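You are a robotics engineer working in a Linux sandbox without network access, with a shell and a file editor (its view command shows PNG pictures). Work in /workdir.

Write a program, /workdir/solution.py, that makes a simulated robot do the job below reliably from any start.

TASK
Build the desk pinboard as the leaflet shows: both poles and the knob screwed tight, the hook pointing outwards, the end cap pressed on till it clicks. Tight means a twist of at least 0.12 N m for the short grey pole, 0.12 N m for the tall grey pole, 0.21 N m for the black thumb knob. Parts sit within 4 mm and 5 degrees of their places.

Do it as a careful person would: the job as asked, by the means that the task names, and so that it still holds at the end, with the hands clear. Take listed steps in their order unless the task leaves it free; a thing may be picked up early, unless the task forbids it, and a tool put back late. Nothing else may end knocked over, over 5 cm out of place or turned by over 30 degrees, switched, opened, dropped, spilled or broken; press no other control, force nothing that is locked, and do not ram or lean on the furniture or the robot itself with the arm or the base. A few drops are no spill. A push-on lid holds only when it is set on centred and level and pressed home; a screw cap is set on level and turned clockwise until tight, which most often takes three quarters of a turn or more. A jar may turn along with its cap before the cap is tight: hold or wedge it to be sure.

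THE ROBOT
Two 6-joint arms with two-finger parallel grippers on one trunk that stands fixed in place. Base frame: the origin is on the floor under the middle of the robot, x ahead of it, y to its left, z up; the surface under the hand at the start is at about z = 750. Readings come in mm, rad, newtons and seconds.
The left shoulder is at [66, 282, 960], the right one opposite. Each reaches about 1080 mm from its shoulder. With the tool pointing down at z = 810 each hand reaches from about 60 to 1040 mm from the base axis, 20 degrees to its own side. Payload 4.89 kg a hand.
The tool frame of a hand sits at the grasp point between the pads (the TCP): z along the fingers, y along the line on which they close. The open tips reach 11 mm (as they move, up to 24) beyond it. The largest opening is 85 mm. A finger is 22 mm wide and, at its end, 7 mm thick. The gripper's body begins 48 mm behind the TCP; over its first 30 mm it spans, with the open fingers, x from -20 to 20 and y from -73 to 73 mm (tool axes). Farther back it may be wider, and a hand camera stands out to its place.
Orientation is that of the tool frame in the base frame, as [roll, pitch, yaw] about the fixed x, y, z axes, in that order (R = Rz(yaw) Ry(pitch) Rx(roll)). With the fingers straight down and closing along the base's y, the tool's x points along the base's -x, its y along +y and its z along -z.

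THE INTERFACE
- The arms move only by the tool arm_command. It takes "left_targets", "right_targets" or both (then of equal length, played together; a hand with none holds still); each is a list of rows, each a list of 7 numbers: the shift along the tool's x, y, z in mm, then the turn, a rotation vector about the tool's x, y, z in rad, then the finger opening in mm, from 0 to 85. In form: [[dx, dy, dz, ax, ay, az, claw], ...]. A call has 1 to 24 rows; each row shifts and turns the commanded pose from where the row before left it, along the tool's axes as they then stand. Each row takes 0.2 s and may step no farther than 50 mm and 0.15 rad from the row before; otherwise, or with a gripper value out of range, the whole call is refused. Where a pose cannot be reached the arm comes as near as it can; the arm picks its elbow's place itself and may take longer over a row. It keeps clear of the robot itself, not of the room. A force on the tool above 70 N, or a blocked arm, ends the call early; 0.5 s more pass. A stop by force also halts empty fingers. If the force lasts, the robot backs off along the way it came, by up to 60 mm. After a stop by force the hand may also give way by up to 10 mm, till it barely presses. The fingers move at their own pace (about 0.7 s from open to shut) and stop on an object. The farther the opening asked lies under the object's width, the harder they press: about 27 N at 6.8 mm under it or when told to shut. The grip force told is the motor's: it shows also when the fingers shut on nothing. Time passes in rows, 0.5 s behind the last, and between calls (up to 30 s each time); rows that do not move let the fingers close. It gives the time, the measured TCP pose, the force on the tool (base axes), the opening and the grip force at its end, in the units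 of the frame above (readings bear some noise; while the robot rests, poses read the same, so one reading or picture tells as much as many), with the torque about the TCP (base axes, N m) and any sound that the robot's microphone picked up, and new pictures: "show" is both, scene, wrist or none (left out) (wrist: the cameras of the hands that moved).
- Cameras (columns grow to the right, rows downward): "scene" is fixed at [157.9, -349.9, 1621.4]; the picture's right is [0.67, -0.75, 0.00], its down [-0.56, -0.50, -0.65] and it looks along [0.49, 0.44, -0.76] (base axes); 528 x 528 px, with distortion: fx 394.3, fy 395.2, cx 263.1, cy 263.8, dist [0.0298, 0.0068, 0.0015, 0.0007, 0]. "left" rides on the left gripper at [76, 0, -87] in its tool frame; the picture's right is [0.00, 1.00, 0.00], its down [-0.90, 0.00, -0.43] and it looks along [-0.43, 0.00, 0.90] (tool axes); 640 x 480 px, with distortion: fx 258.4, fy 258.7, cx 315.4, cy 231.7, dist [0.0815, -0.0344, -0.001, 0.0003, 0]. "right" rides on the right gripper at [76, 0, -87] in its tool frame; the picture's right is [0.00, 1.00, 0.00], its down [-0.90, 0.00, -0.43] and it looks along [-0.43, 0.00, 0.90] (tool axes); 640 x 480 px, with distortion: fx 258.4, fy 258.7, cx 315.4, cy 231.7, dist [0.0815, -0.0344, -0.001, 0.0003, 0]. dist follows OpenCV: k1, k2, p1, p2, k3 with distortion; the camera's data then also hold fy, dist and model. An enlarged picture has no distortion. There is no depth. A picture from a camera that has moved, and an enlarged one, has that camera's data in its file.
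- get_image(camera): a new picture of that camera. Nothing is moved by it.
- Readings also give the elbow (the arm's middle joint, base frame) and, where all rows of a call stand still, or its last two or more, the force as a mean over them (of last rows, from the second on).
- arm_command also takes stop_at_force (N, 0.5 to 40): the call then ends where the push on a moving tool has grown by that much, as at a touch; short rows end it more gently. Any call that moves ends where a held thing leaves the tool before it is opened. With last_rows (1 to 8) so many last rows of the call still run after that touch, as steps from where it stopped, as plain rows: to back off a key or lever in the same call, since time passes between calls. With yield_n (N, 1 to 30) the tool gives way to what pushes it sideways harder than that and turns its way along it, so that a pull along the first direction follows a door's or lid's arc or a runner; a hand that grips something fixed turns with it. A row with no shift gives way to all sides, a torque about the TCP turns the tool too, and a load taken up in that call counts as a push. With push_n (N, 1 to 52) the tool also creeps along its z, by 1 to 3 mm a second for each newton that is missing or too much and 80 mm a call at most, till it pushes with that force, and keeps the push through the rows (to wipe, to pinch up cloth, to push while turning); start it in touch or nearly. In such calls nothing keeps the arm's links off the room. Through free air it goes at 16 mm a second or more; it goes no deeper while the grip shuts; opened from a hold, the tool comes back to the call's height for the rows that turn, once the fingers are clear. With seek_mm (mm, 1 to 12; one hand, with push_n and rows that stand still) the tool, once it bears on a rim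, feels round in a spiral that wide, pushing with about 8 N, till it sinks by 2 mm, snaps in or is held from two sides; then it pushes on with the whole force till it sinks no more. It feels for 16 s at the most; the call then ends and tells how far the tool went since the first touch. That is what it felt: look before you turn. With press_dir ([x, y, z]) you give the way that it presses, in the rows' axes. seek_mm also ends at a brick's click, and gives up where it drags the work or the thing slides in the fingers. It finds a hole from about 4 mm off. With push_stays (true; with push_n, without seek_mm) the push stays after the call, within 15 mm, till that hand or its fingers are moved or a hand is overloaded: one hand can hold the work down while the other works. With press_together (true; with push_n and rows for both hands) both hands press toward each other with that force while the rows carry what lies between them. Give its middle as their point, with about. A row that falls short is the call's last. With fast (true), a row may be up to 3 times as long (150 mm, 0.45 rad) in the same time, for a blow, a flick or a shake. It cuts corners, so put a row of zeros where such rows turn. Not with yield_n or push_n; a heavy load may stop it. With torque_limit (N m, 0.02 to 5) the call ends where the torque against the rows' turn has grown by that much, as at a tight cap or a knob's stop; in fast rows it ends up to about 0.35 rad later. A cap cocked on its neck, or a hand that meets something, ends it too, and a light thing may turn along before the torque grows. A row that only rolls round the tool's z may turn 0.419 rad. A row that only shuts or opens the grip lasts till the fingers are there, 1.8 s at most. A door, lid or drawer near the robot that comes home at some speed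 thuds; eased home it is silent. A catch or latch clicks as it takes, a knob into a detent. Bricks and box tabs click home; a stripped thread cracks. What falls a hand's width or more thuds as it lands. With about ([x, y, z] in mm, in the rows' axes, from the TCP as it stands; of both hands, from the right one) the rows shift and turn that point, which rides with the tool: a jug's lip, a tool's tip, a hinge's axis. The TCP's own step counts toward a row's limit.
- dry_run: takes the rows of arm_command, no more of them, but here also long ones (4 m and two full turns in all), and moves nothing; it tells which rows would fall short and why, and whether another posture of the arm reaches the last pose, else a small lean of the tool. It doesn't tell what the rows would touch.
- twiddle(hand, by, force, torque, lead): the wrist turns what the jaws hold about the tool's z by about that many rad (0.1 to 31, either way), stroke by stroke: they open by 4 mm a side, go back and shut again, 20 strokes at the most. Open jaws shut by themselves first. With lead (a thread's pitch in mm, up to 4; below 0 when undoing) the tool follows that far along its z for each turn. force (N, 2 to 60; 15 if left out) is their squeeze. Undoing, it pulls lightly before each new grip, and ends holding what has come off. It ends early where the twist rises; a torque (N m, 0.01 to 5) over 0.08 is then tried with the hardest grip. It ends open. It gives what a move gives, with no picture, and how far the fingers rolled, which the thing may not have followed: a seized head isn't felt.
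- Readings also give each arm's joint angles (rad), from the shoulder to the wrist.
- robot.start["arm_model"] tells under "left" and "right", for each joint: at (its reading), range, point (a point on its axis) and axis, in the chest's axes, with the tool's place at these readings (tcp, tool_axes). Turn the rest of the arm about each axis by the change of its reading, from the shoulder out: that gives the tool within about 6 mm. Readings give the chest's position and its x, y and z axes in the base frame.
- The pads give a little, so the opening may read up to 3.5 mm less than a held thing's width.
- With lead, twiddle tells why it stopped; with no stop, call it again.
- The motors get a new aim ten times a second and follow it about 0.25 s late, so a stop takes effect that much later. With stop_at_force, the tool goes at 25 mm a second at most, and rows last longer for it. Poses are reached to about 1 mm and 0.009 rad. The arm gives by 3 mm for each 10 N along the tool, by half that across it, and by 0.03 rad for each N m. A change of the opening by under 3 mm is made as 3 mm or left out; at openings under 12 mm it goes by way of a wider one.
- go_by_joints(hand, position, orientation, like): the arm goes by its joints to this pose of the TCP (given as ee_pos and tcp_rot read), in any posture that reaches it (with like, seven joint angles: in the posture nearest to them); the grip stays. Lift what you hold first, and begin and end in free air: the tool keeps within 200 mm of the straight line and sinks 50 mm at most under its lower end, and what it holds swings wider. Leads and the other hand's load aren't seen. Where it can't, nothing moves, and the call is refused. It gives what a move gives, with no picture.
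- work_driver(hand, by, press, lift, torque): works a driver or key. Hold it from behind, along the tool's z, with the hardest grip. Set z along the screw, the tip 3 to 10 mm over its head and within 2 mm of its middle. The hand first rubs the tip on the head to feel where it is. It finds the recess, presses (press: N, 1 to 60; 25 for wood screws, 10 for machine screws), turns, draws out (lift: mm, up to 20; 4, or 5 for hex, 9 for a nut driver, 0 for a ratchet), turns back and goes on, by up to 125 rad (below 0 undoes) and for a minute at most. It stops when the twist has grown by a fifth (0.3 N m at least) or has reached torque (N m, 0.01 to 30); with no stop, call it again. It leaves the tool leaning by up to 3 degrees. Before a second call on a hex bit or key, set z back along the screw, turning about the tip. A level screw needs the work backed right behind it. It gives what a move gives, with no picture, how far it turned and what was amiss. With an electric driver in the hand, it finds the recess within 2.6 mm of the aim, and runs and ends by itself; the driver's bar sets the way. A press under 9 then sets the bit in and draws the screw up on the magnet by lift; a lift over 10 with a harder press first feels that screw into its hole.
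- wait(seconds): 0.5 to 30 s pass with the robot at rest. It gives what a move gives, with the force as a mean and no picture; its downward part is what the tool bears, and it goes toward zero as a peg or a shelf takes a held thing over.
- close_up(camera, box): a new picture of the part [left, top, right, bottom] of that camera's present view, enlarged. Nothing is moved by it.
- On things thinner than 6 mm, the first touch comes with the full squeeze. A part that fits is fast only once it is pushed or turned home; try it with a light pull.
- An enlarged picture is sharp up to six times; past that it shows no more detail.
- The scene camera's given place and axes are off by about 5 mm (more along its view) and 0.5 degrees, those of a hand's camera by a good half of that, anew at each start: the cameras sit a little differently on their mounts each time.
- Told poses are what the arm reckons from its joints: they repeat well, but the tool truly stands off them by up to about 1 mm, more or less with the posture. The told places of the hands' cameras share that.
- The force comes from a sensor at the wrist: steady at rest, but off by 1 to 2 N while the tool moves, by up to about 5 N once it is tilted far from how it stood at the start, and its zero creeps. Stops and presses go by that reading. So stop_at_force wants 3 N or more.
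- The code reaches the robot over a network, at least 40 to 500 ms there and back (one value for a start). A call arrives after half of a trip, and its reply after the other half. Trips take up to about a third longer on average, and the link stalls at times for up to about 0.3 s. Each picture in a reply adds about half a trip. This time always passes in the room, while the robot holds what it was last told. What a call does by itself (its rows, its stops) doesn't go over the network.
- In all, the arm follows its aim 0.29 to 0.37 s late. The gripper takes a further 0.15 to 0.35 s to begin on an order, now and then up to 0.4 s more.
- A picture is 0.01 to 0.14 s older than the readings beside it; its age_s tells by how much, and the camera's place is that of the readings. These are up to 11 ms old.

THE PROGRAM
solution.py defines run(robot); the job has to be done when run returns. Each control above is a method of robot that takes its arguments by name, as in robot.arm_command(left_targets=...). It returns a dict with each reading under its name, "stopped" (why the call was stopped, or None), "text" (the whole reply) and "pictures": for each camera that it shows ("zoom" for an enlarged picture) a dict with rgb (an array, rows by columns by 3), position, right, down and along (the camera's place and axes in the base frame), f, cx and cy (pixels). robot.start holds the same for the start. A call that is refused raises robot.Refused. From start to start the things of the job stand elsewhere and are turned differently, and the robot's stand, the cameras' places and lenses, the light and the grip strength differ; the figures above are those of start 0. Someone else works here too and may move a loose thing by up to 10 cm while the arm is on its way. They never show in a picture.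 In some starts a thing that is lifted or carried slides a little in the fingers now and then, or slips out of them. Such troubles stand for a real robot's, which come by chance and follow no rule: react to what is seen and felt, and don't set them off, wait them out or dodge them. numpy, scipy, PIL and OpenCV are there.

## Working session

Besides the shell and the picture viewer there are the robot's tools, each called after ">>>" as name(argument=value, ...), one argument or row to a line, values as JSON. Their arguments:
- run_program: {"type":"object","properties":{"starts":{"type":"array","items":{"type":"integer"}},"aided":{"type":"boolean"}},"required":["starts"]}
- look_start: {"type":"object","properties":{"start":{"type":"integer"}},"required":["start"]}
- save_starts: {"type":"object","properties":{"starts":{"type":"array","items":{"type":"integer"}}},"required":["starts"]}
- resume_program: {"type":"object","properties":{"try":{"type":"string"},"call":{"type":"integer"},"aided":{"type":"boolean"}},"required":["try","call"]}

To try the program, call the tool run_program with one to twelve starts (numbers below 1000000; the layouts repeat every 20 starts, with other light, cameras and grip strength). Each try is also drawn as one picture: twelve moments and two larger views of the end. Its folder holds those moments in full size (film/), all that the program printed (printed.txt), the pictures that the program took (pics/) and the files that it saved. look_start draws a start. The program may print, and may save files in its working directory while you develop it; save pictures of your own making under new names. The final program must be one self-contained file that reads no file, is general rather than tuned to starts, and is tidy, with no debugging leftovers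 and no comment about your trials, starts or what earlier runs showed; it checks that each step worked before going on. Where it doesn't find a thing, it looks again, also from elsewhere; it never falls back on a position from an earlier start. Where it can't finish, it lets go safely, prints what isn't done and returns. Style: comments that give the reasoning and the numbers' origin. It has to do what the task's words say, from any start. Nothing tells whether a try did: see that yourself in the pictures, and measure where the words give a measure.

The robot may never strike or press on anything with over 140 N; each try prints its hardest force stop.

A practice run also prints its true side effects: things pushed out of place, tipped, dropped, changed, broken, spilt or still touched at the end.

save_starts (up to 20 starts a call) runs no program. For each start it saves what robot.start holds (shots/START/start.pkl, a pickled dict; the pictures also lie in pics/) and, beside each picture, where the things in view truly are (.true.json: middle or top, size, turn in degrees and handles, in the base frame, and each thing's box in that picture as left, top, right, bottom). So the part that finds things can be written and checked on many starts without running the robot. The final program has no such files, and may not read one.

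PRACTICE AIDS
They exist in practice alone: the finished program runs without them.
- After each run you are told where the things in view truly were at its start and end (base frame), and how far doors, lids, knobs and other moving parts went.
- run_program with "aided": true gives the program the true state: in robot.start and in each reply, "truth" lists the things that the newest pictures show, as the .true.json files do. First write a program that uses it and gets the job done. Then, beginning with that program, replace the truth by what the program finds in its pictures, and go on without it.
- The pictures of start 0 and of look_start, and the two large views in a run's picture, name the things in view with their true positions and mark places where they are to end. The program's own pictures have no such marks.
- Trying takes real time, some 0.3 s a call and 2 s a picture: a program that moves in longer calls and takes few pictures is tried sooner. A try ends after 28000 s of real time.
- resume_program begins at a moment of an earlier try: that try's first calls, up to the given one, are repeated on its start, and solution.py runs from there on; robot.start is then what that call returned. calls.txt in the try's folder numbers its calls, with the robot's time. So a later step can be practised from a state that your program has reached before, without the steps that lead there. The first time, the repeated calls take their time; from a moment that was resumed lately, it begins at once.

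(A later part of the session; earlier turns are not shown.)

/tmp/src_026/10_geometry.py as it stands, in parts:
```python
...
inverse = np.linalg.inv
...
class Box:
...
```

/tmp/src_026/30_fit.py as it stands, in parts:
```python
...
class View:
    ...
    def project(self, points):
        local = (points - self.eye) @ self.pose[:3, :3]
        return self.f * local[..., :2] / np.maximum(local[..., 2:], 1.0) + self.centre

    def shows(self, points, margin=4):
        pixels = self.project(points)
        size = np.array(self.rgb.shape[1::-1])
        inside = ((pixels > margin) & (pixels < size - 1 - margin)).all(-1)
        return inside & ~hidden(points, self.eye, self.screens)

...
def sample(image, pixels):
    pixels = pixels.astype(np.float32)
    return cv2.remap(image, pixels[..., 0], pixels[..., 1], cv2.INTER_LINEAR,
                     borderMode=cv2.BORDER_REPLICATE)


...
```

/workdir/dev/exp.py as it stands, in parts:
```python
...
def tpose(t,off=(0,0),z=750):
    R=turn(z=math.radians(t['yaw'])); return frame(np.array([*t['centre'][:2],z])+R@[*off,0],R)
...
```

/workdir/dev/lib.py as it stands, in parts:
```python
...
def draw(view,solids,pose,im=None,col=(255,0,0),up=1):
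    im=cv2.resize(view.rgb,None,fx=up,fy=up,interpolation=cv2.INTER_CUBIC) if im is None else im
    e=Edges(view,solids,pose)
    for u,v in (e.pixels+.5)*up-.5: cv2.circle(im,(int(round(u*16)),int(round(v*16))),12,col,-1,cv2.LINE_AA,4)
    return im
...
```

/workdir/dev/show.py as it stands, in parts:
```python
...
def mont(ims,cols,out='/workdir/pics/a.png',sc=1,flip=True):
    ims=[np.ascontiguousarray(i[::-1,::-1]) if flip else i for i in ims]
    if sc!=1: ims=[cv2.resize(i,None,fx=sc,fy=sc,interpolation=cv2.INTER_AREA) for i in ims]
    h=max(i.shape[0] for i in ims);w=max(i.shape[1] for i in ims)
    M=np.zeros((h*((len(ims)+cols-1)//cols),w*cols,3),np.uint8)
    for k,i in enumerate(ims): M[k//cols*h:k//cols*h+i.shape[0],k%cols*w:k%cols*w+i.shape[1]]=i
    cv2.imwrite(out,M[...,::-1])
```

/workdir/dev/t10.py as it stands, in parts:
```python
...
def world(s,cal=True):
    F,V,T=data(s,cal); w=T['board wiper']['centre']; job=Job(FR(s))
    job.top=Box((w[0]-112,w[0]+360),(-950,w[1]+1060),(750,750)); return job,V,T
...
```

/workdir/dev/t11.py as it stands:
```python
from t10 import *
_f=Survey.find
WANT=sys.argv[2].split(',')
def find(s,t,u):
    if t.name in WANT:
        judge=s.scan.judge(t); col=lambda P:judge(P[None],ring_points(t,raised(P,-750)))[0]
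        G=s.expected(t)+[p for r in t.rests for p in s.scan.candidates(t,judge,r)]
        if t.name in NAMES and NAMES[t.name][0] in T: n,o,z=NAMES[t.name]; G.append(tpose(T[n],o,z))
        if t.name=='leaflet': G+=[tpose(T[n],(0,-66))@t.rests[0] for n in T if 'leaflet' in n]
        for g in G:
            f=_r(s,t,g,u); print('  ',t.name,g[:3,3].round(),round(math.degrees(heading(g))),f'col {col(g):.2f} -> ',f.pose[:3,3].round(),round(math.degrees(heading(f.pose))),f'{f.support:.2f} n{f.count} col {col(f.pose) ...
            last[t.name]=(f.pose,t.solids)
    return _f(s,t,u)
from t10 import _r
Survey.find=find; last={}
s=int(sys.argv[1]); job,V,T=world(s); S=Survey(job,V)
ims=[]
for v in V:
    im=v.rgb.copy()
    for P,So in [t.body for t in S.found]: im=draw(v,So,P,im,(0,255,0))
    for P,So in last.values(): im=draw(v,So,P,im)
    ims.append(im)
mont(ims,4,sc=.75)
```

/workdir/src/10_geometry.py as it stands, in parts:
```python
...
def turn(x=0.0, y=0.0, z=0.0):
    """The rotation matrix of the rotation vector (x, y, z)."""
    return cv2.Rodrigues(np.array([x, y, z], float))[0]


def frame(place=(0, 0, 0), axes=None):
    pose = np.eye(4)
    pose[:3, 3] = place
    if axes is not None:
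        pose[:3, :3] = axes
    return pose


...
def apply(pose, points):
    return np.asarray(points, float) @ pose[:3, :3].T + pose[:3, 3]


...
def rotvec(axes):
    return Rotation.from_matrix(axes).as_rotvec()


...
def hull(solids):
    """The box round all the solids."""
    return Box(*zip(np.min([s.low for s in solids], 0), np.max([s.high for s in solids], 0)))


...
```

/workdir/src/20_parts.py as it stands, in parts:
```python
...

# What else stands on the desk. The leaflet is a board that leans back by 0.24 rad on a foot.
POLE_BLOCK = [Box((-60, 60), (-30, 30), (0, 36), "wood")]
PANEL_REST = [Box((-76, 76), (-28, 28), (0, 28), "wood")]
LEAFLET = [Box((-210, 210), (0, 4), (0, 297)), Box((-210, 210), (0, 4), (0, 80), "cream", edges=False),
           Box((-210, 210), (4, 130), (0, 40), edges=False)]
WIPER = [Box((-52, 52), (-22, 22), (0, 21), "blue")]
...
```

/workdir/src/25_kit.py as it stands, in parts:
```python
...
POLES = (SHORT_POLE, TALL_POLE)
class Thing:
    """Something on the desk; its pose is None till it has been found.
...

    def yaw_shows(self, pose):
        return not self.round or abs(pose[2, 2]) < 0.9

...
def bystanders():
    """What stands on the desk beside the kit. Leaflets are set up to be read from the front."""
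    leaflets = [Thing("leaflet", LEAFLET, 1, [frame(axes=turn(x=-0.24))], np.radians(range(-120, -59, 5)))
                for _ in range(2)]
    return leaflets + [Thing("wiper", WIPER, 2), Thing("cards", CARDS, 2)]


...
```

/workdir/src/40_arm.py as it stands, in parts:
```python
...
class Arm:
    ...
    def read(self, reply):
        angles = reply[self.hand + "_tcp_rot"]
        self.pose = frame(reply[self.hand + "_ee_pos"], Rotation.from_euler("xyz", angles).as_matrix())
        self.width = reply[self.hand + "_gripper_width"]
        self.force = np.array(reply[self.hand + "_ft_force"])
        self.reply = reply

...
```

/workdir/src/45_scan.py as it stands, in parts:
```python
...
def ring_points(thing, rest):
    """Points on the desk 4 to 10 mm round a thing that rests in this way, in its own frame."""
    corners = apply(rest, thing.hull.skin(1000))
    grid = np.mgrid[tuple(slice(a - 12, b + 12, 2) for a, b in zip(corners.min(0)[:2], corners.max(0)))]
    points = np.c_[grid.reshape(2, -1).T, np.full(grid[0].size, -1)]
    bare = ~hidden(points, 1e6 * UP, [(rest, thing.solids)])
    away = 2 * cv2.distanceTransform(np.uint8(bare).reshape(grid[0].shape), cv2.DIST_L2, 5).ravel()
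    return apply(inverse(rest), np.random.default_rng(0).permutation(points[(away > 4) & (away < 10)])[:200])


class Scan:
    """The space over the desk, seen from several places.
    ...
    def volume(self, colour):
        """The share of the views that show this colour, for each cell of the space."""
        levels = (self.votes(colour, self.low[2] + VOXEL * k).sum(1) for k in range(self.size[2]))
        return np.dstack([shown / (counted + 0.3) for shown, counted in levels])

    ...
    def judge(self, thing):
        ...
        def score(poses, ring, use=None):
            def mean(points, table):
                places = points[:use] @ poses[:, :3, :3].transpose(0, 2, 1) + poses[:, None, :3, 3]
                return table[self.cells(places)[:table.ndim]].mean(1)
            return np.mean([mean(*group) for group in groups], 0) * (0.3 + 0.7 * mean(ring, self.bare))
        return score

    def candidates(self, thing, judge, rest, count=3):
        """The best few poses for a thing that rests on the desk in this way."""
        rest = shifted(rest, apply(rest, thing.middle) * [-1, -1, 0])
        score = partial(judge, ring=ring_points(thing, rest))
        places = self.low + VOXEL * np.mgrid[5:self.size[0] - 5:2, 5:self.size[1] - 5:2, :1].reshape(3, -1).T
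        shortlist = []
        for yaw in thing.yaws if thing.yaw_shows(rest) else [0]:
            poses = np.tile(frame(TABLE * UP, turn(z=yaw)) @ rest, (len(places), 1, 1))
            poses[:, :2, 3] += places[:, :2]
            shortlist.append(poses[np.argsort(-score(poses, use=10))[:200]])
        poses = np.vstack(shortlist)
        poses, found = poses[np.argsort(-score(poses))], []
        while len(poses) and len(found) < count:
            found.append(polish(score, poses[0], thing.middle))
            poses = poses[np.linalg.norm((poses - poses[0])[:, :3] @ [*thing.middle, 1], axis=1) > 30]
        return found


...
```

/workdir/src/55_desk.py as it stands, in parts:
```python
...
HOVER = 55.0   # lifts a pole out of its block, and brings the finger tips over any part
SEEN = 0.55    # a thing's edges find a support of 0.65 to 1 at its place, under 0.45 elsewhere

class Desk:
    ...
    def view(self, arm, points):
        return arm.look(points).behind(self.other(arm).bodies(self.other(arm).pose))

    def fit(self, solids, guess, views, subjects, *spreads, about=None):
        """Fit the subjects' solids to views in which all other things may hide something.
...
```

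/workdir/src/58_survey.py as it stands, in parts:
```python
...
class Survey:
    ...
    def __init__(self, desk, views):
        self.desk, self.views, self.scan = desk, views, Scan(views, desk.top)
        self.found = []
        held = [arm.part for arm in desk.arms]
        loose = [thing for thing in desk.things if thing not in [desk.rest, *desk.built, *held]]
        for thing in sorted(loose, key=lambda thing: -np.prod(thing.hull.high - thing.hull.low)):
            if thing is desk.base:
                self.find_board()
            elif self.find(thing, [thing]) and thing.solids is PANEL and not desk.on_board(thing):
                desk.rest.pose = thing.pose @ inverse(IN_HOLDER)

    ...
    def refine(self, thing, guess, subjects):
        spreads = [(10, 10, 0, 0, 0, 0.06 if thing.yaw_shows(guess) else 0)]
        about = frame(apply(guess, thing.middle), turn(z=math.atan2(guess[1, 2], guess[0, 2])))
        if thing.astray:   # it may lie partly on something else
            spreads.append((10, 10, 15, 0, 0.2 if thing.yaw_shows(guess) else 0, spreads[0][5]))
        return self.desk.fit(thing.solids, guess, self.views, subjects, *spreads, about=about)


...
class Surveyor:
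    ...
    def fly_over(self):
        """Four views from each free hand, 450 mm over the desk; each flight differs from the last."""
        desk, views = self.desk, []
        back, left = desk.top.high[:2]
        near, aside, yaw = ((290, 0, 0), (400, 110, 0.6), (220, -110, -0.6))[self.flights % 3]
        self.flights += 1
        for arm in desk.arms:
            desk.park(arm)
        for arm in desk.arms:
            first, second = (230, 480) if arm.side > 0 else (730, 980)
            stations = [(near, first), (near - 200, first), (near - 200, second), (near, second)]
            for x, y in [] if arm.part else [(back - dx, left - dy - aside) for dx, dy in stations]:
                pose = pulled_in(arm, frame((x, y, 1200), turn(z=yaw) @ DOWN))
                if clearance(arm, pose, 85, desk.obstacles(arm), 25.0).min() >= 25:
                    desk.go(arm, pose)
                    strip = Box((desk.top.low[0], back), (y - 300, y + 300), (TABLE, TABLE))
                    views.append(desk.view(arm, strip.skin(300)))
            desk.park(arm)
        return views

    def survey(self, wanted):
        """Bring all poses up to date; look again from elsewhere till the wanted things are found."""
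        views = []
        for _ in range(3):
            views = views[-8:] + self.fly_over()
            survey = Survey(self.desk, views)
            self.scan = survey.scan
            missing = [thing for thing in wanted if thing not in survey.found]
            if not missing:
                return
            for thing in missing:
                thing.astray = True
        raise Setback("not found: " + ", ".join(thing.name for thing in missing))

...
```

View /workdir/pics/a.png

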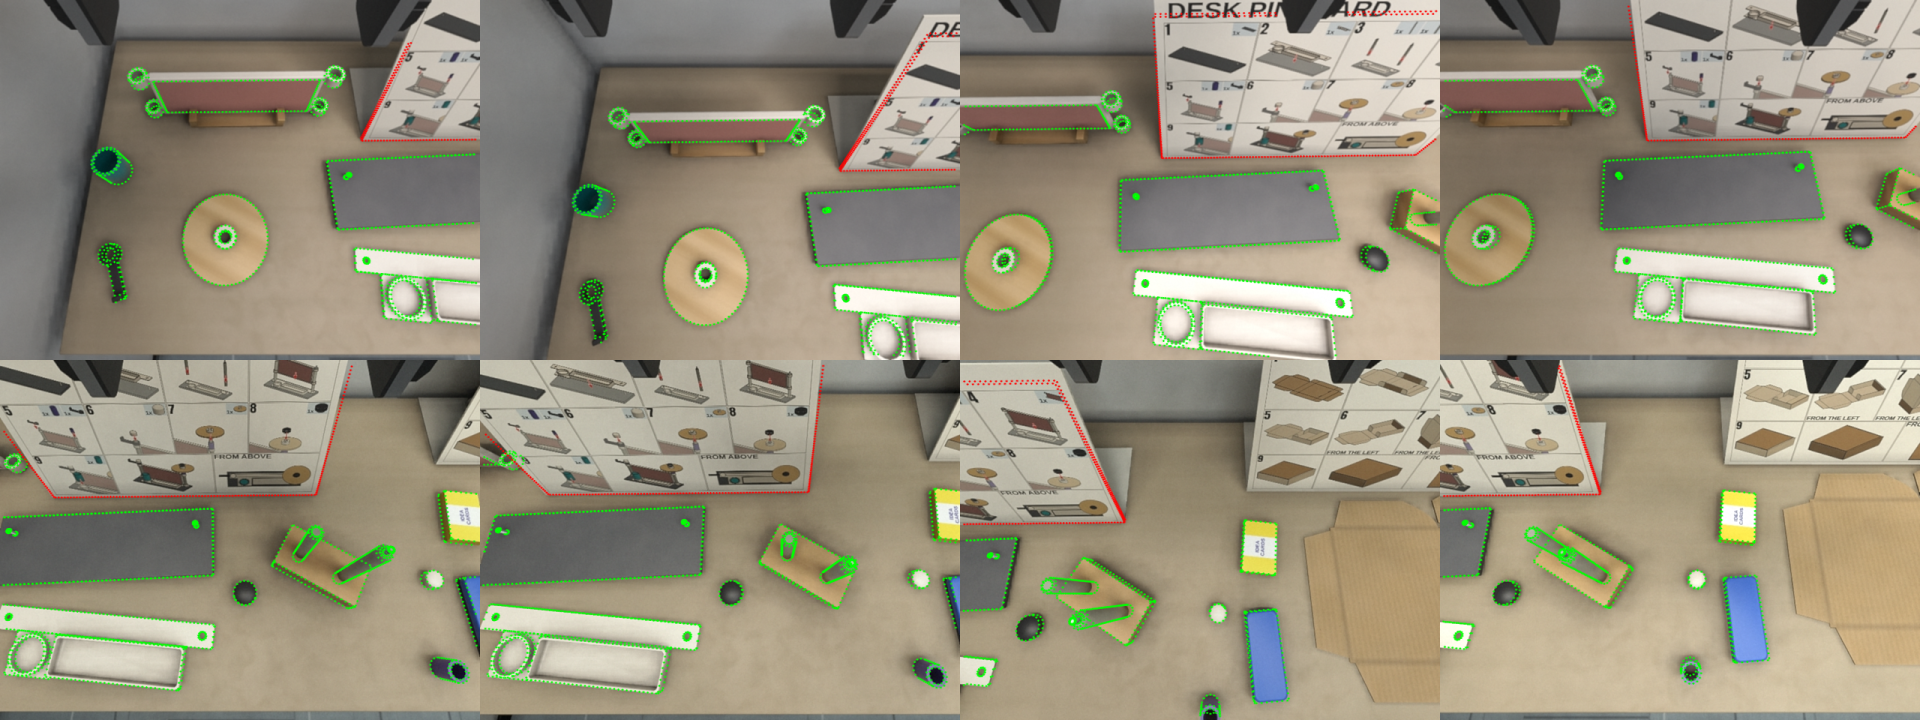

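```bash
cd /workdir/dev && cat > t12.py <<'EOF'
from t10 import *
ims=[]
for s in (36,2,31,5):
    job,V,T=world(s); sc=Scan(V,job.top); c=sc.volume('cream')
    P=tpose(T['pinboard leaflet'],(0,-66))@frame(axes=turn(x=-.24))
    pts=apply(P,np.array(list(product(np.linspace(-200,200,40),[0],np.linspace(5,80,10)))))
    o=[]
    for t in sc.tints:
        ok=t.view.shows(pts)
        if ok.sum()>100: o.append(np.median(sample(t.tints,t.view.project(pts[ok])[None])[0],0).round(2))
    print(s,*o); print({k:(v['centre'],v['size']) for k,v in T.items() if 'leafl' in k})
    ims+=[np.uint8(np.dstack([x]*3)*255) for x in (sc.bare,c[:,:,2],c[:,:,15])]
mont(ims,3,sc=1.4)
EOF
python3 t12.py
```

```text
36 [ 0.29 -0.07  0.1 ] [ 0.27 -0.07  0.09] [ 0.18 -0.06  0.09] [ 0.19 -0.06  0.09] [ 0.21 -0.06  0.09] [ 0.2  -0.07  0.1 ] [ 0.16 -0.06  0.1 ] [ 0.17 -0.06  0.1 ]
{'pinboard leaflet': ([904.0, 44.0, 895.0], [420.0, 136.0, 290.0])}
2 [ 0.21 -0.06  0.1 ] [ 0.16 -0.05  0.09] [ 0.14 -0.05  0.09] [ 0.12 -0.05  0.08]
{'pinboard leaflet': ([739.0, -115.0, 895.0], [420.0, 136.0, 290.0])}
31 [ 0.23 -0.06  0.1 ] [ 0.26 -0.06  0.11] [ 0.25 -0.07  0.1 ] [ 0.2  -0.06  0.1 ] [ 0.16 -0.05  0.09] [ 0.21 -0.06  0.09]
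{'pinboard leaflet': ([835.0, -135.0, 895.0], [420.0, 136.0, 290.0])}
5 [ 0.18 -0.06  0.1 ] [ 0.12 -0.05  0.09] [ 0.17 -0.06  0.1 ] [ 0.19 -0.06  0.1 ]
{'pinboard leaflet': ([845.0, -133.0, 895.0], [420.0, 136.0, 290.0])}
```

View /workdir/pics/a.png

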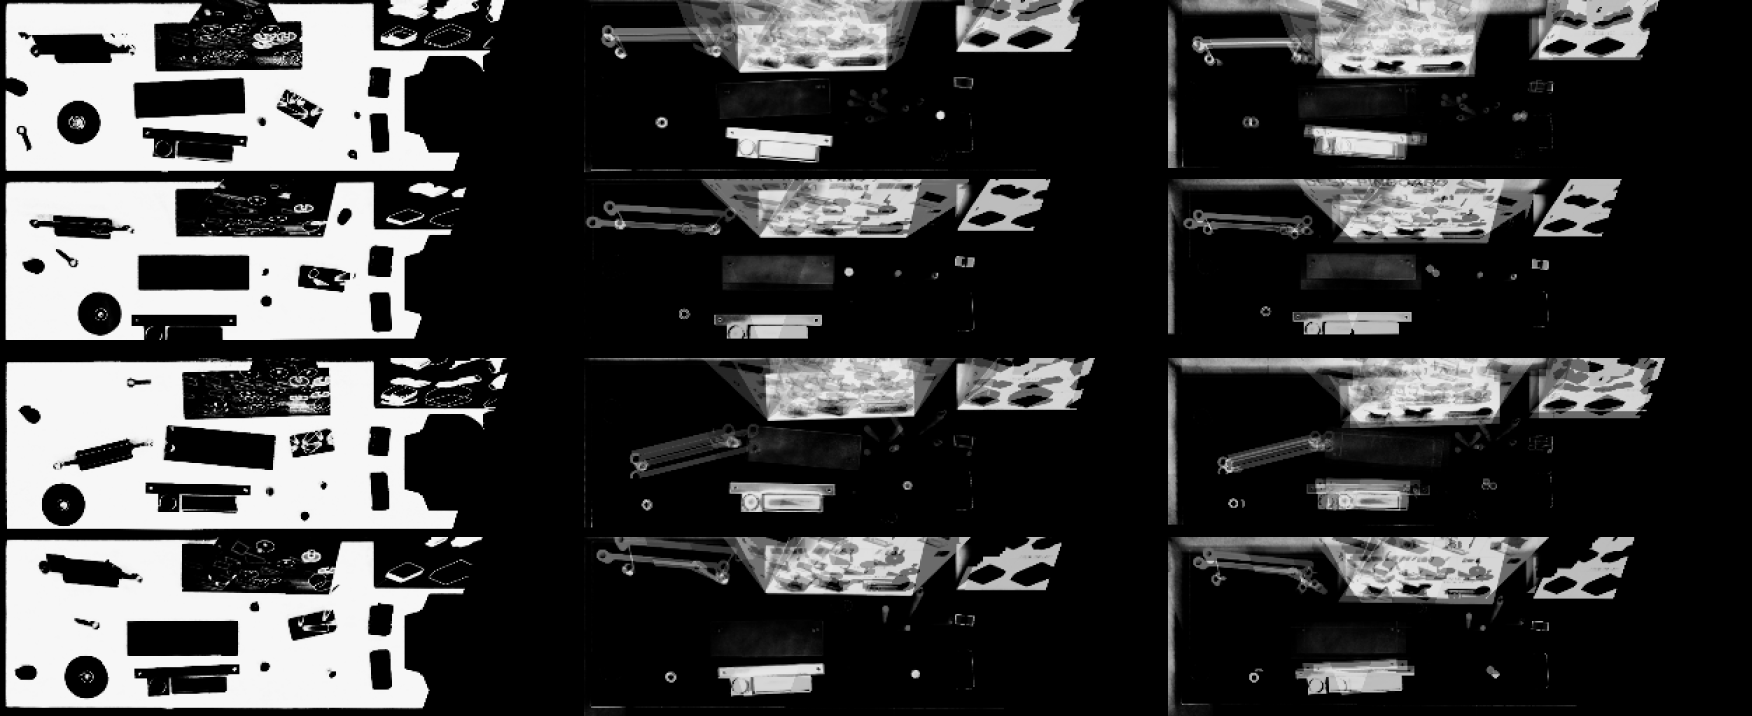

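```bash
cd /workdir/dev && cat > t13.py <<'EOF'
from t10 import *
for s in (36,31,33,35,30):
    job,V,T=world(s)
    P=tpose(T['pinboard leaflet'],(0,-66))@frame(axes=turn(x=-.24)); o=[]
    for h in (297,305,312,320):
      for S in ([Box((-210,210),(0,4),(0,h))],[Box((-210,210),(0,.01),(0,h))]):
        f=fit(S,P,V,(4,4,0,.05,0,.02),P); d=inverse(P)@f.pose; o.append(f"{h} {f.support:.2f} {d[:2,3].round(1)} {rotvec(d[:3,:3])[0]:.3f}")
    print(s,' | '.join(o))
im=[draw(v,[Box((-210,210),(0,4),(0,297))],P) for v in V[2:8]]
mont(im,3)
EOF
python3 t13.py
```

```text
36 297 0.77 [ 0.3 -1.1] -0.056 | 297 0.86 [ 0.5 -1.1] -0.066 | 305 0.80 [ 0.3 -1.1] -0.057 | 305 0.88 [ 0.5 -1.1] -0.067 | 312 0.80 [ 0.4 -1.1] -0.053 | 312 0.89 [ 0.5 -1.1] -0.066 | 320 0.81 [ 0.4 -1.1] -0.054 | 320 0.89 [ 0.5 -1.1] -0.066
31 297 0.73 [ 0.7 -1.8] -0.061 | 297 0.84 [ 0.8 -1.9] -0.066 | 305 0.78 [ 0.8 -1.9] -0.066 | 305 0.83 [ 0.7 -2. ] -0.075 | 312 0.75 [ 0.6 -1.7] -0.047 | 312 0.85 [ 0.6 -1.6] -0.053 | 320 0.67 [ 0.5 -1.5] -0.019 | 320 0.85 [ 0.7 -1.9] -0.064
33 297 0.78 [-0.2 -2.3] -0.062 | 297 0.89 [-0.2 -2.3] -0.073 | 305 0.78 [-0.2 -2.3] -0.066 | 305 0.92 [-0.2 -2.3] -0.074 | 312 0.83 [-0.2 -2.2] -0.055 | 312 0.91 [-0.2 -2.3] -0.071 | 320 0.81 [-0.2 -2.2] -0.059 | 320 0.91 [-0.2 -2.3] -0.070
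35 297 0.78 [ 0.3 -2.1] -0.053 | 297 0.90 [ 0.1 -2.1] -0.058 | 305 0.79 [ 0.2 -2.1] -0.059 | 305 0.92 [ 0.2 -2.2] -0.068 | 312 0.80 [ 0.4 -2.1] -0.040 | 312 0.89 [ 0.2 -2. ] -0.046 | 320 0.80 [ 0.3 -2.1] -0.044 | 320 0.92 [ 0.1 -2.1] -0.057
30 297 0.68 [-0.1 -1.1] -0.056 | 297 0.81 [ 0.1 -1. ] -0.061 | 305 0.77 [-0.1 -1.1] -0.061 | 305 0.83 [ 0.1 -1.1] -0.072 | 312 0.69 [ 0.3 -0.9] -0.041 | 312 0.84 [ 0.2 -0.8] -0.046 | 320 0.64 [ 0.6 -0.6] -0.003 | 320 0.72 [ 0.7 -0.6] -0.013
```

View /workdir/pics/a.png

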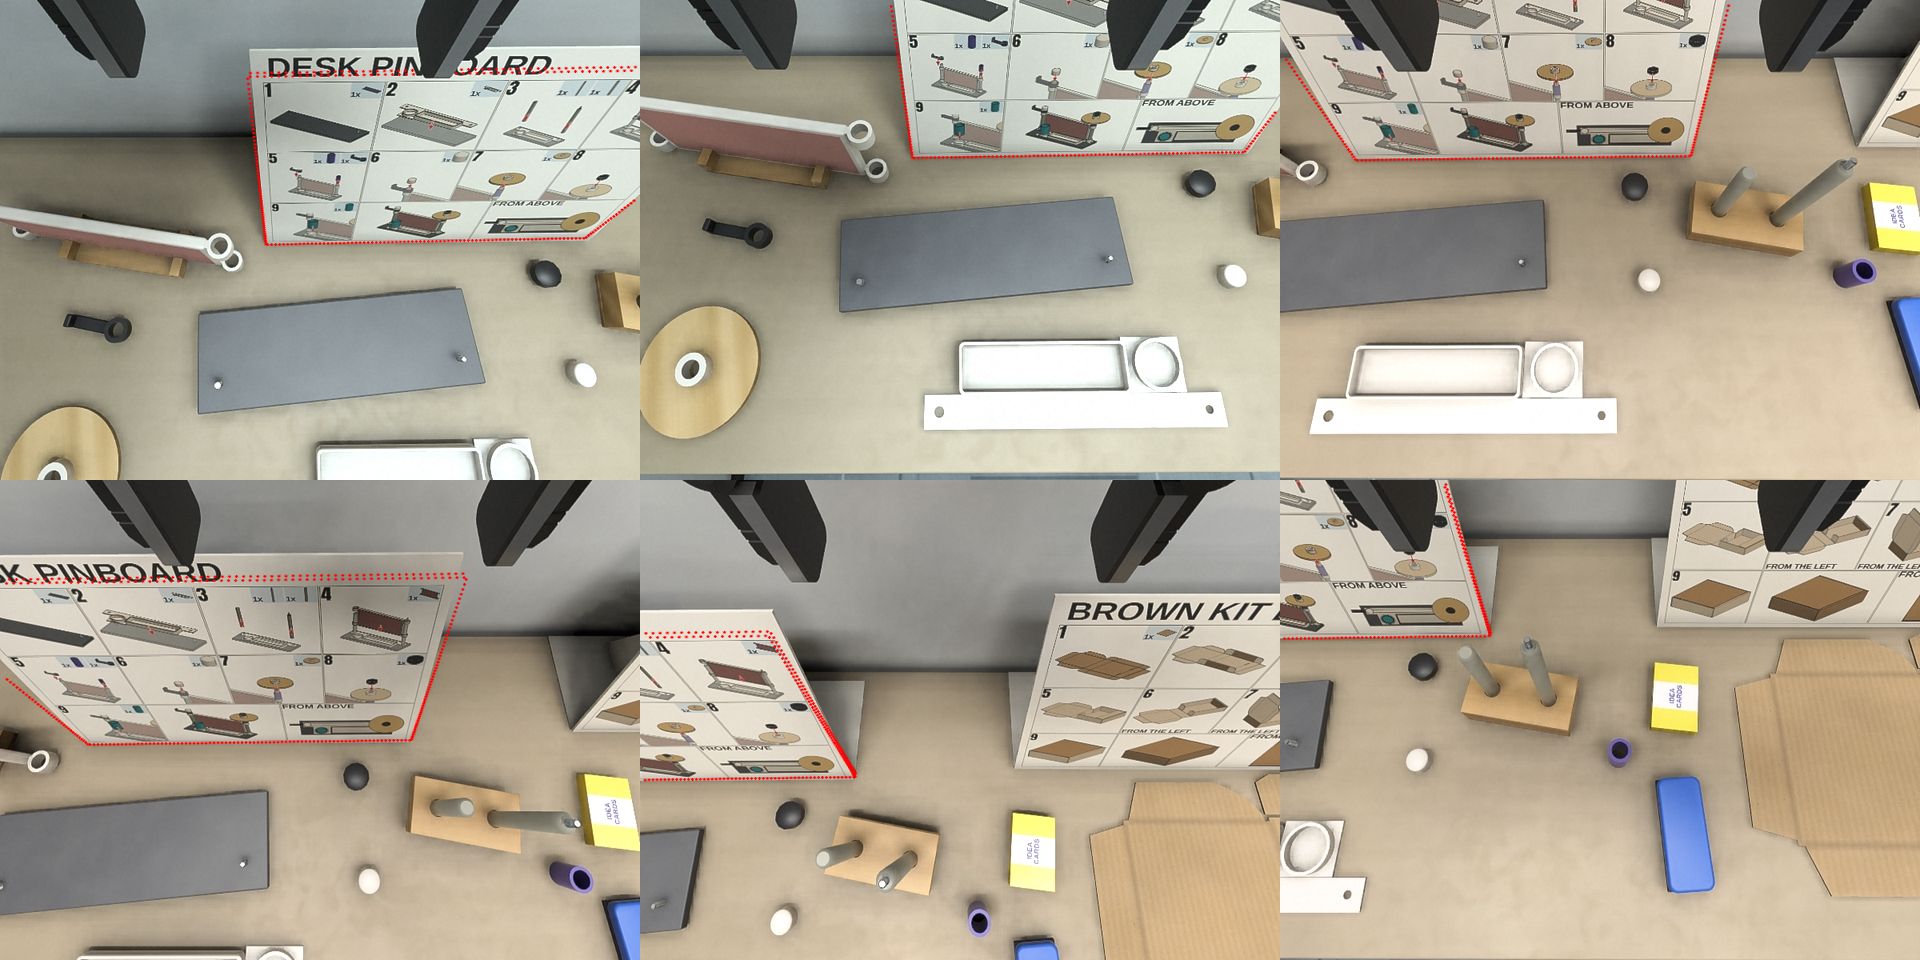

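```bash
cd /workdir && python3 - <<'EOF'
p='src/20_parts.py'; s=open(p).read()
s=s.replace('leans back by 0.24 rad','leans back by 0.31 rad')
s=s.replace('''LEAFLET = [Box((-210, 210), (0, 4), (0, 297)), Box((-210, 210), (0, 4), (0, 80), "cream", edges=False),
           Box((-210, 210), (4, 130), (0, 40), edges=False)]''','''LEAFLET = [Box((-210, 210), (0, 0.01), (0, 305)), Box((-210, 210), (0, 4), (0, 50), "cream", edges=False),
           Box((-210, 210), (4, 130), (0, 45), edges=False)]''')
open(p,'w').write(s)
p='src/25_kit.py'; s=open(p).read()
s=s.replace('turn(x=-0.24)','turn(x=-0.31)')
open(p,'w').write(s)
p='src/45_scan.py'; s=open(p).read()
s=s.replace('''    return apply(inverse(rest), np.random.default_rng(0).permutation(points[(away > 4) & (away < 10)])[:200])
''','''    ring = apply(inverse(rest), np.random.default_rng(0).permutation(points[(away > 4) & (away < 10)]))
    return (ring[ring[:, 1] < 0] if thing.solids is LEAFLET else ring)[:200]   # it hides what is behind it
''')
s=s.replace('def candidates(self, thing, judge, rest, count=3):','def candidates(self, thing, judge, rest, count=6):')
open(p,'w').write(s)
p='src/58_survey.py'; s=open(p).read()
s=s.replace('''            first, second = (230, 480) if arm.side > 0 else (730, 980)
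            stations = [(near, first), (near - 200, first), (near - 200, second), (near, second)]
''','''            first, second = (230, 480) if arm.side > 0 else (730, 980)
            stations = [(near, first), (near - 200, first), (near - 200, second), (near, second)]
            stations += [(near, 1230)] * (arm.side < 0)
''')
s=s.replace('"""Four views from each free hand, 450 mm over the desk; each flight differs from the last."""','"""Views from each free hand, 450 mm over the desk; each flight differs from the last."""')
s=s.replace('views[-8:]','views[-9:]')
open(p,'w').write(s)
EOF
cd dev && (OMP_NUM_THREADS=1 python3 t10.py c 0 1 2 3 4 5 6 7 8 9 > /tmp/a.txt 2>&1 & OMP_NUM_THREADS=1 python3 t10.py c 30 31 32 33 34 35 36 37 38 > /tmp/b.txt 2>&1; wait; cat /tmp/a.txt /tmp/b.txt | sed 's/|wiper.*cards/|c/')
```

```text
0 base 1/0 82:64|ledge 1/-0 91:30|short 0 73|tall  1 71:32|panel 1/-0 79:31|space 1 81|hook 1/-2 67:45|end c 1 78|shelf 1 88|knob 2 92|cup 1 79|pole  1/0 83:63|leafl (190,386) 81|leaflet MISSING|c 1/2 80:81 14s
1 base 2/0 90:76|ledge 2/-0 86:42|short 1 77|tall  5 65:66|panel MISSING|space 1 75|hook 2/0 75:56|end c 2 79:26|shelf 2 89|knob 2 81|cup 1 75|pole  3/-1 79:35|leafl (231,425) 67|leaflet MISSING|c 3/-0 80:21 15s
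2 base 1/0 82:70|ledge 1/-0 84:47|short 1 62|tall  0 77:27|panel 1/-0 86:86|space 1 59:44|hook 1/0 81|end c 1 76:29|shelf 0 88|knob 1 95|cup 2 75:16|pole  1/-0 84:84|leafl (212,370) 79|leaflet MISSING|c 1/1 86:25 15s
3 base 0/-0 86:65|ledge 0/-0 91:46|short 0 72|tall  0 66:35|panel 1/-0 82:82|space 1 74|hook 2/-0 73:35|end c 1 84|shelf 1 87|knob 1 93|cup 1 85|pole  0/-0 82:83|leafl (232,425) 77|leaflet MISSING|c 1/-2 83:39 15s
4 base 2/0 73:55|ledge 1/0 84:43|short 1 69:38|tall pole MISSING|panel 1/0 84:84|space 1 75|hook 1/1 80:41|end c 1 80:43|shelf 1 84|knob 2 88|cup 2 75:27|pole  1/0 79:33|leafl (219,432) 81|leaflet MISSING|c (139,1) 85:13 16s
5 base 1/0 74:61|ledge 0/-1 78:53|short 2 75|tall  1 70:35|panel 1/-0 76:29|space 1 66|hook 1/-0 67:40|end c 3 83:38|shelf 1 94|knob 3 90|cup 1 90|pole  2/-1 84:84|leafl (217,353) 90|leaflet MISSING|c 3/0 84:25 15s
6 base 2/0 76:58|ledge 1/1 74:43|short 2 70|tall  2 57:21|panel 2/-0 79:31|space 2 74|hook 2/-1 59:40|end c 1 79:37|shelf 1 82|knob 2 90|cup 1 68:22|pole  2/1 71:26|leafl (231,426) 83|leaflet MISSING|c 3/-1 76:26 16s
7 base 1/-0 75:59|ledge 1/0 91:32|short 1 76|tall  2 65:32|panel 1/0 78:42|space 1 73|hook 1/-1 69:42|end c 1 77|shelf 0 88|knob 2 89|cup 1 78|pole  1/-0 79:80|leafl (205,436) 83|leaflet MISSING|c (139,-1) 77:32 16s
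8 base 2/1 83:62|ledge 1/-0 89:54|short 1 76|tall  1 74:41|panel 1/-0 79:79|space 1 70|hook 1/1 72:49|end c 1 83:39|shelf 1 95|knob 1 91|cup 1 66:23|pole  2/0 89:89|leafl (231,313) 58|leaflet MISSING|c (138,-0) 81:26 16s
9 base 2/0 90:71|ledge 1/-0 93:34|short 1 77|tall  1 63:29|panel 1/0 83:83|space 1 76|hook 1/-0 73:46|end c 1 99|shelf 1 91|knob 0 84|cup 1 82|pole  1/0 83:64|leafl (216,334) 89|leaflet MISSING|c 1/-1 83:30 14s
30 base 1/0 89:68|ledge 0/0 81:43|short 1 74|tall  0 68:33|panel 1/0 83:33|space 0 85|hook 0/-0 79|end c 0 83:37|shelf 0 91|knob 0 92|cup 1 95|pole  0/1 77:78|leaflet MISSING|leaflet MISSING|c 1/-0 90:19 28s
31 base 2/-0 82:60|ledge 2/-0 89:53|short 0 72|tall  0 64:35|panel 2/-0 77:77|space 1 88|hook 2/-1 67:40|end c 1 80|shelf 3 90|knob 1 80|cup 3 76:9|pole  1/-0 82:82|leafl (207,347) 78|leafl (233,-184) 57|c 1/-0 91:37 28s
32 base 3/0 82:64|ledge 2/0 87:61|short 1 75|tall  2 70:34|panel 1/-0 79:79|space 2 83|hook 1/-1 72:40|end c 1 74:39|shelf 2 87|knob 2 86|cup 2 83|pole  2/-0 82:82|leafl (230,349) 88|leaflet MISSING|c 2/0 92 27s
33 base 2/0 86:65|ledge 2/-0 88:45|short 1 79|tall  1 69:36|panel 0/-0 82:32|space 1 89|hook 0/-1 75:52|end c 1 78:39|shelf 1 84|knob 2 90|cup 1 84|pole  1/0 75:24|leafl (209,467) 88|leaflet MISSING|c 1/-0 88:10 27s
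34 base 1/0 85:66|ledge 1/-0 91:57|short 1 80|tall  1 69:41|panel 1/0 81:81|space 0 86|hook 1/-1 73|end c 1 85|shelf 0 93|knob 1 87|cup 1 90:6|pole  1/1 76:25|leafl (212,407) 85|leaflet MISSING|c 2/-0 93 26s
35 base 3/-0 77:60|ledge 2/-0 86:62|short 1 68|tall  1 59:32|panel 2/-0 82:30|space 1 88|hook 1/-1 80|end c 1 84:39|shelf 2 86|knob 1 87|cup 2 75:7|pole  2/-0 79:25|leafl (219,344) 85|leaflet MISSING|c 1/0 87:22 29s
36 base 2/-0 82:63|ledge 1/0 85:50|short 1 69|tall  0 63:28|panel 1/-0 78:78|space 1 86|hook 1/0 76|end c 1 93|shelf 0 89|knob 1 88|cup 1 85|pole  1/0 75:75|leafl (177,427) 88|leaflet MISSING|c 0/-0 91:21 32s
37 base 1/0 77:59|ledge 1/0 80:36|short 2 68|tall  2 62:29|panel 1/-0 84:38|space 2 73|hook 1/0 66:45|end c 1 68:36|shelf 2 86|knob 1 90|cup 1 92|pole  2/0 75:75|leafl (228,390) 66|leaflet MISSING|c 2/-0 85:15 30s
38 base 1/0 69:54|ledge 1/0 68:46|short 1 59|tall  1 62:30|panel 2/-0 79:79|space 1 70|hook 2/0 83|end c 1 74:28|shelf 2 89|knob 1 82|cup 2 86|pole  1/0 64:64|leafl (232,424) 85|leaflet MISSING|c 1/-0 88:18 32s
```

```bash
cd /workdir/dev && sed -i 's/@t.rests\[0\] for n in T/@t.rests[0] for n in T/' t11.py; for a in "30 leaflet" "37 leaflet" "8 leaflet" "1 panel"; do echo $a; python3 t11.py "${a%% *}" "${a#* }"; done
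```

```text
30 leaflet
   leaflet [486. -46. 750.] -89 col 0.64 ->  [487. -47. 750.] -90 0.32 n1462 col 0.63
   leaflet [487. -34. 750.] -89 col 0.63 ->  [487. -20. 750.] -90 0.31 n1468 col 0.60
   leaflet [488. -50. 750.] -91 col 0.63 ->  [487. -49. 750.] -90 0.32 n1462 col 0.63
   leaflet [485.  16. 750.] -89 col 0.57 ->  [487.   8. 750.] -90 0.33 n1460 col 0.57
   leaflet [775.  11. 750.] -90 col 0.61 ->  [778.   0. 750.] -89 0.50 n2232 col 0.55
   leaflet [487. -76. 750.] -91 col 0.55 ->  [487. -78. 750.] -90 0.34 n1462 col 0.59
   leaflet [779. -51. 750.] -89 col 0.50 ->  [778. -51. 750.] -89 0.81 n2244 col 0.52
   leaflet [486. -46. 750.] -89 col 0.64 ->  [487. -47. 750.] -90 0.32 n1462 col 0.63
   leaflet [487. -34. 750.] -89 col 0.63 ->  [487. -20. 750.] -90 0.31 n1468 col 0.60
   leaflet [488. -50. 750.] -91 col 0.63 ->  [487. -49. 750.] -90 0.32 n1462 col 0.63
   leaflet [485.  16. 750.] -89 col 0.57 ->  [487.   8. 750.] -90 0.33 n1460 col 0.57
   leaflet [775.  11. 750.] -90 col 0.61 ->  [778.   0. 750.] -89 0.50 n2232 col 0.55
   leaflet [487. -76. 750.] -91 col 0.55 ->  [487. -78. 750.] -90 0.34 n1462 col 0.59
   leaflet [779. -51. 750.] -89 col 0.50 ->  [778. -51. 750.] -89 0.81 n2244 col 0.52
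37 leaflet
   leaflet [785. -19. 750.] -91 col 0.69 ->  [790. -33. 750.] -91 0.50 n2210 col 0.64
   leaflet [506.  56. 750.] -87 col 0.71 ->  [505.  53. 750.] -88 0.23 n1442 col 0.69
   leaflet [ 785. -103.  750.] -92 col 0.69 ->  [788. -95. 750.] -91 0.65 n2178 col 0.63
   leaflet [785. -57. 750.] -92 col 0.67 ->  [789. -57. 750.] -91 0.52 n2200 col 0.60
   leaflet [506.  64. 750.] -88 col 0.72 ->  [505.  53. 750.] -88 0.23 n1442 col 0.69
   leaflet [ 785. -116.  750.] -91 col 0.67 ->  [788. -96. 750.] -91 0.66 n2172 col 0.61
   leaflet [789. -86. 750.] -92 col 0.63 ->  [788. -85. 750.] -91 0.84 n2182 col 0.63
   leaflet [506.  56. 750.] -87 col 0.71 ->  [505.  53. 750.] -88 0.23 n1442 col 0.69
   leaflet [506.  64. 750.] -88 col 0.72 ->  [505.  53. 750.] -88 0.23 n1442 col 0.69
   leaflet [508.  24. 750.] -88 col 0.66 ->  [507.  20. 750.] -88 0.25 n1442 col 0.66
   leaflet [504.  92. 750.] -87 col 0.68 ->  [503.  95. 750.] -88 0.23 n1396 col 0.67
   leaflet [508. -18. 750.] -88 col 0.60 ->  [507.  -9. 750.] -88 0.19 n1442 col 0.62
   leaflet [502. 119. 750.] -88 col 0.65 ->  [502. 134. 750.] -88 0.24 n1340 col 0.59
   leaflet [789. -86. 750.] -92 col 0.00 ->  [788. -85. 750.] -91 0.84 n2182 col 0.00
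8 leaflet
   leaflet [739.  54. 750.] -90 col 0.66 ->  [742.  55. 750.] -90 0.48 n1294 col 0.56
   leaflet [738. -39. 750.] -90 col 0.63 ->  [742. -48. 750.] -90 0.48 n1270 col 0.54
   leaflet [737.  16. 750.] -90 col 0.62 ->  [742.  25. 750.] -90 0.52 n1294 col 0.54
   leaflet [737. -89. 750.] -90 col 0.60 ->  [742. -92. 750.] -90 0.48 n1264 col 0.48
   leaflet [737.  81. 750.] -90 col 0.58 ->  [742.  72. 750.] -90 0.46 n1296 col 0.50
   leaflet [ 737. -130.  750.] -90 col 0.52 ->  [ 741. -122.  750.] -90 0.58 n1224 col 0.43
   leaflet [743. -10. 750.] -90 col 0.52 ->  [741. -11. 750.] -90 0.72 n1266 col 0.57
   leaflet [470.  50. 750.] -75 col 0.45 ->  [469.  40. 750.] -74 0.15 n660 col 0.38
   leaflet [448.  32. 750.] -87 col 0.44 ->  [448.  27. 750.] -86 0.31 n584 col 0.39
   leaflet [445. 103. 750.] -87 col 0.46 ->  [443.  94. 750.] -86 0.33 n590 col 0.41
   leaflet [ 738. -540.  750.] -90 col 0.43 ->  [ 743. -536.  750.] -90 0.32 n358 col 0.35
   leaflet [444. 137. 750.] -87 col 0.38 ->  [438. 141. 750.] -87 0.35 n592 col 0.34
   leaflet [495.  80. 750.] -87 col 0.43 ->  [492.  94. 750.] -88 0.31 n582 col 0.41
   leaflet [743. -10. 750.] -90 col 0.12 ->  [742. -11. 750.] -90 0.79 n1020 col 0.12
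1 panel
   panel [468. 143. 756.] -90 col 0.23 ->  [468. 138. 756.] -89 0.32 n299 col 0.22
   panel [468. 189. 756.] -90 col 0.21 ->  [467. 188. 756.] -89 0.31 n281 col 0.21
   panel [ 697. -489.  756.] -91 col 0.24 ->  [ 694. -486.  756.] -91 0.29 n296 col 0.21
   panel [469. 127. 756.] -88 col 0.23 ->  [468. 135. 756.] -89 0.33 n297 col 0.23
   panel [465. 209. 756.] -89 col 0.21 ->  [466. 213. 756.] -89 0.28 n274 col 0.19
   panel [466. 247. 756.] -87 col 0.19 ->  [466. 250. 756.] -89 0.21 n284 col 0.17
   panel [557. 499. 756.] -95 col 0.21 ->  [556. 500. 756.] -95 0.74 n284 col 0.20
```

```bash
cd /workdir && python3 - <<'EOF'
p='src/45_scan.py'; s=open(p).read()
s=s.replace('''    ring = apply(inverse(rest), np.random.default_rng(0).permutation(points[(away > 4) & (away < 10)]))
    return (ring[ring[:, 1] < 0] if thing.solids is LEAFLET else ring)[:200]   # it hides what is behind it
''','''    return apply(inverse(rest), np.random.default_rng(0).permutation(points[(away > 4) & (away < 10)])[:200])
''')
s=s.replace('''in its own frame."""
    corners =''','''in its own frame."""
    if thing.solids is LEAFLET:   # which hides the desk behind it; its ends count as much as its front
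        return np.array([point for k in range(50) for point in (
            (k * 89 % 420 - 210, -7, 0), ((-217, 217)[k % 2], k * 17 % 50, 0))])
    corners =''')
s=s.replace("np.mean([mean(*group) for group in groups], 0) * (0.3","np.mean([mean(*group) ** 0.5 for group in groups], 0) ** 2 * (0.3")
s=s.replace('rest, count=6):','rest, count=4):')
open(p,'w').write(s)
p='src/20_parts.py'; s=open(p).read()
s=s.replace('(0, 4), (0, 50), "cream"','(0, 4), (0, 200), "cream"')
open(p,'w').write(s)
p='src/55_desk.py'; s=open(p).read()
s=s.replace("SEEN = 0.55    # a thing's edges find a support of 0.65 to 1 at its place, under 0.45 elsewhere","SEEN = 0.5     # a thing's edges find a support of 0.6 to 1 at its place, under 0.45 elsewhere")
open(p,'w').write(s)
p='src/58_survey.py'; s=open(p).read()
s=s.replace("sorted(loose, key=lambda thing: -np.prod(thing.hull.high - thing.hull.low)):","sorted(loose, key=Thing.bulk, reverse=True):")
s=s.replace('''        if thing.astray:   # it may lie''','''        if thing.solids in POLES and guess[2, 2] > 0.9:   # it leans in its hole
            spreads = [(6, 6, 0, 0.03, 0.03, 0)]
        elif thing.astray:   # it may lie''')
open(p,'w').write(s)
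p='src/25_kit.py'; s=open(p).read()
s=s.replace('''    def yaw_shows(self, pose):''','''    def bulk(self):
        length, width, height = self.hull.high - self.hull.low
        return length * width, height

    def yaw_shows(self, pose):''')
open(p,'w').write(s)
EOF
cd dev && (OMP_NUM_THREADS=1 python3 t10.py c 0 1 2 3 4 5 6 7 8 9 > /tmp/a.txt 2>&1 & OMP_NUM_THREADS=1 python3 t10.py c 30 31 32 33 34 35 36 37 38 > /tmp/b.txt 2>&1; wait; cat /tmp/a.txt /tmp/b.txt | sed 's/|wiper.*cards/|c/')
```

```text
0 base 1/0 82:64|ledge 1/-0 91:30|short 0 73|tall  1 70:32|panel 1/-0 79:31|space 1 81|hook 1/-2 67:34|end c 1 78|shelf 1 88|knob 2 92|cup 1 79|pole  1/0 83:63|leafl (190,386) 81|leaflet MISSING|c 1/2 80:21 13s
1 base 2/0 90:76|ledge 2/-0 86:29|short 2 85|tall  4 65:67|panel 1/-0 74:45|space 1 75|hook 2/0 75:37|end c 2 79:26|shelf 2 88|knob 2 81|cup 1 75|pole  3/-1 79:35|leafl (231,425) 67|leaflet MISSING|c 3/-0 80:12 13s
2 base 1/0 82:70|ledge 1/-0 84:47|short 3 68|tall  1 77:33|panel 1/-0 86:86|space 1 59|hook 1/0 81|end c 1 76:29|shelf 0 88|knob 1 95|cup 2 75:16|pole  1/-0 84:84|leafl (212,370) 85|leaflet MISSING|c 1/1 86:9 13s
3 base 0/-0 86:65|ledge 0/-0 91:46|short 0 72|tall  1 66:33|panel 1/-0 82:26|space 1 74|hook 2/-0 73:35|end c 1 84|shelf 1 87|knob 1 68:28|cup 1 85|pole  0/-0 82:83|leafl (232,425) 76|leaflet MISSING|c 1/-2 83:27 13s
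4 base 2/0 73:55|ledge 1/0 84:43|short 2 70|tall  2 53:46|panel 1/0 84:84|space 1 75|hook 1/1 80:41|end c 1 80:43|shelf 1 84|knob 2 88|cup 2 75:27|pole  1/0 79:33|leafl (219,432) 81|leaflet MISSING|c (139,1) 85:13 13s
5 base 1/0 74:61|ledge 0/-1 78:53|short 2 75|tall  2 67:36|panel 1/-0 76:29|space 1 66|hook 1/-0 67:40|end c 3 83:38|shelf 1 94|knob 3 90|cup 1 90|pole  2/-1 84:30|leafl (217,353) 89|leaflet MISSING|c 3/0 84:25 13s
6 base 2/0 76:58|ledge 1/1 74:43|short 3 70|tall  2 61:25|panel 2/-0 78:78|space 2 74|hook 2/-1 59:34|end c 1 79:37|shelf 1 82|knob 2 90|cup 1 68:22|pole  2/1 71:26|leafl (231,426) 83|leaflet MISSING|c 3/-1 76:26 13s
7 base 1/-0 75:59|ledge 1/0 91:32|short 1 77|tall  1 66:38|panel 1/0 78:40|space 1 73|hook 1/-1 69:40|end c 1 77|shelf 0 88|knob 2 89|cup 1 78|pole  1/-0 80:26|leafl (205,436) 83|leaflet MISSING|c (139,-1) 77:20 13s
8 base 2/1 83:62|ledge 1/-0 89:36|short 3 79|tall  2 69:35|panel 1/-0 78:32|space 1 70|hook 1/1 72:49|end c 1 83:39|shelf 1 95|knob 1 91|cup 1 66:24|pole  2/0 89:89|leafl (231,424) 72|leaflet MISSING|c (138,-0) 81:26 12s
9 base 2/0 90:71|ledge 1/-0 93:34|short 0 77|tall  1 62:39|panel 1/0 83:30|space 1 76|hook 1/-0 73:46|end c 1 99|shelf 1 91|knob 0 84|cup 1 82|pole  1/0 83:30|leafl (216,334) 89|leaflet MISSING|c 1/-1 83:30 12s
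30 base 1/0 89:68|ledge 0/0 81:43|short 0 75|tall  0 70:34|panel 1/0 83:31|space 0 84|hook 0/-0 79|end c 0 83:37|shelf 0 91|knob 0 92|cup 1 95:8|pole  0/1 77:29|leafl (218,434) 81|leaflet MISSING|c 1/-0 90:19 23s
31 base 2/-0 82:60|ledge 2/-0 89:53|short 1 74|tall  1 66:37|panel 2/-0 77:77|space 1 88|hook 2/-1 67:38|end cap MISSING|shelf 3 90|knob 1 80|cup 3 76|pole  1/-0 82:23|leafl (207,347) 78|leaflet MISSING|c 1/-0 91 25s
32 base 3/0 82:64|ledge 2/0 87:61|short 2 76|tall  3 72:35|panel 1/-0 79:79|space 2 83|hook 1/-1 72:40|end c 1 74:39|shelf 2 87|knob 2 86|cup 2 83|pole  2/-0 82|leafl (230,349) 88|leaflet MISSING|c 2/-0 91 23s
33 base 2/0 86:65|ledge 2/-0 88:25|short 2 79|tall  1 70:37|panel 0/-0 81:81|space 1 89|hook 0/-1 75:34|end c 1 78:38|shelf 1 84|knob 2 90|cup 1 84|pole  1/0 75:24|leafl (209,467) 88|leaflet MISSING|c 1/-0 88 23s
34 base 1/0 85:66|ledge 1/-0 91:57|short 0 79|tall  1 68:42|panel 1/0 81:81|space 0 86|hook 1/-1 73|end c 1 85|shelf 0 93|knob 1 87|cup 1 90|pole  1/1 76:23|leafl (212,407) 85|leaflet MISSING|c 2/-0 93 23s
35 base 3/-0 77:60|ledge 2/-0 86:62|short 2 70|tall  2 60:33|panel 2/-0 82:34|space 1 88|hook 1/-1 80|end c 1 84:39|shelf 2 86|knob 1 87|cup 2 75|pole  2/-0 79:25|leafl (219,344) 85|leaflet MISSING|c 1/0 87 24s
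36 base 2/-0 82:63|ledge 1/0 85:50|short 2 70|tall  2 65:28|panel 1/-0 78:30|space 1 86|hook 1/0 76|end c 1 93|shelf 0 89|knob 1 88|cup 1 85|pole  1/0 75:23|leafl (177,427) 88|leaflet MISSING|c 0/-0 91 24s
37 base 1/0 77:59|ledge 1/0 80:36|short 2 68|tall  2 62:30|panel 1/-0 84:38|space 2 73|hook 1/0 68:38|end c 1 68:36|shelf 2 86|knob 1 90|cup 1 92|pole  2/0 75:23|leafl (228,400) 84|leaflet MISSING|c 2/-0 85:15 24s
38 base 1/0 69:54|ledge 1/0 68:46|short 1 58|tall  1 62:30|panel 2/-0 79:79|space 1 70|hook 2/0 83|end c 1 74:26|shelf 2 89|knob 1 82|cup 2 86|pole  1/0 64:64|leafl (232,424) 85|leaflet MISSING|c 1/-0 88:18 27s
```

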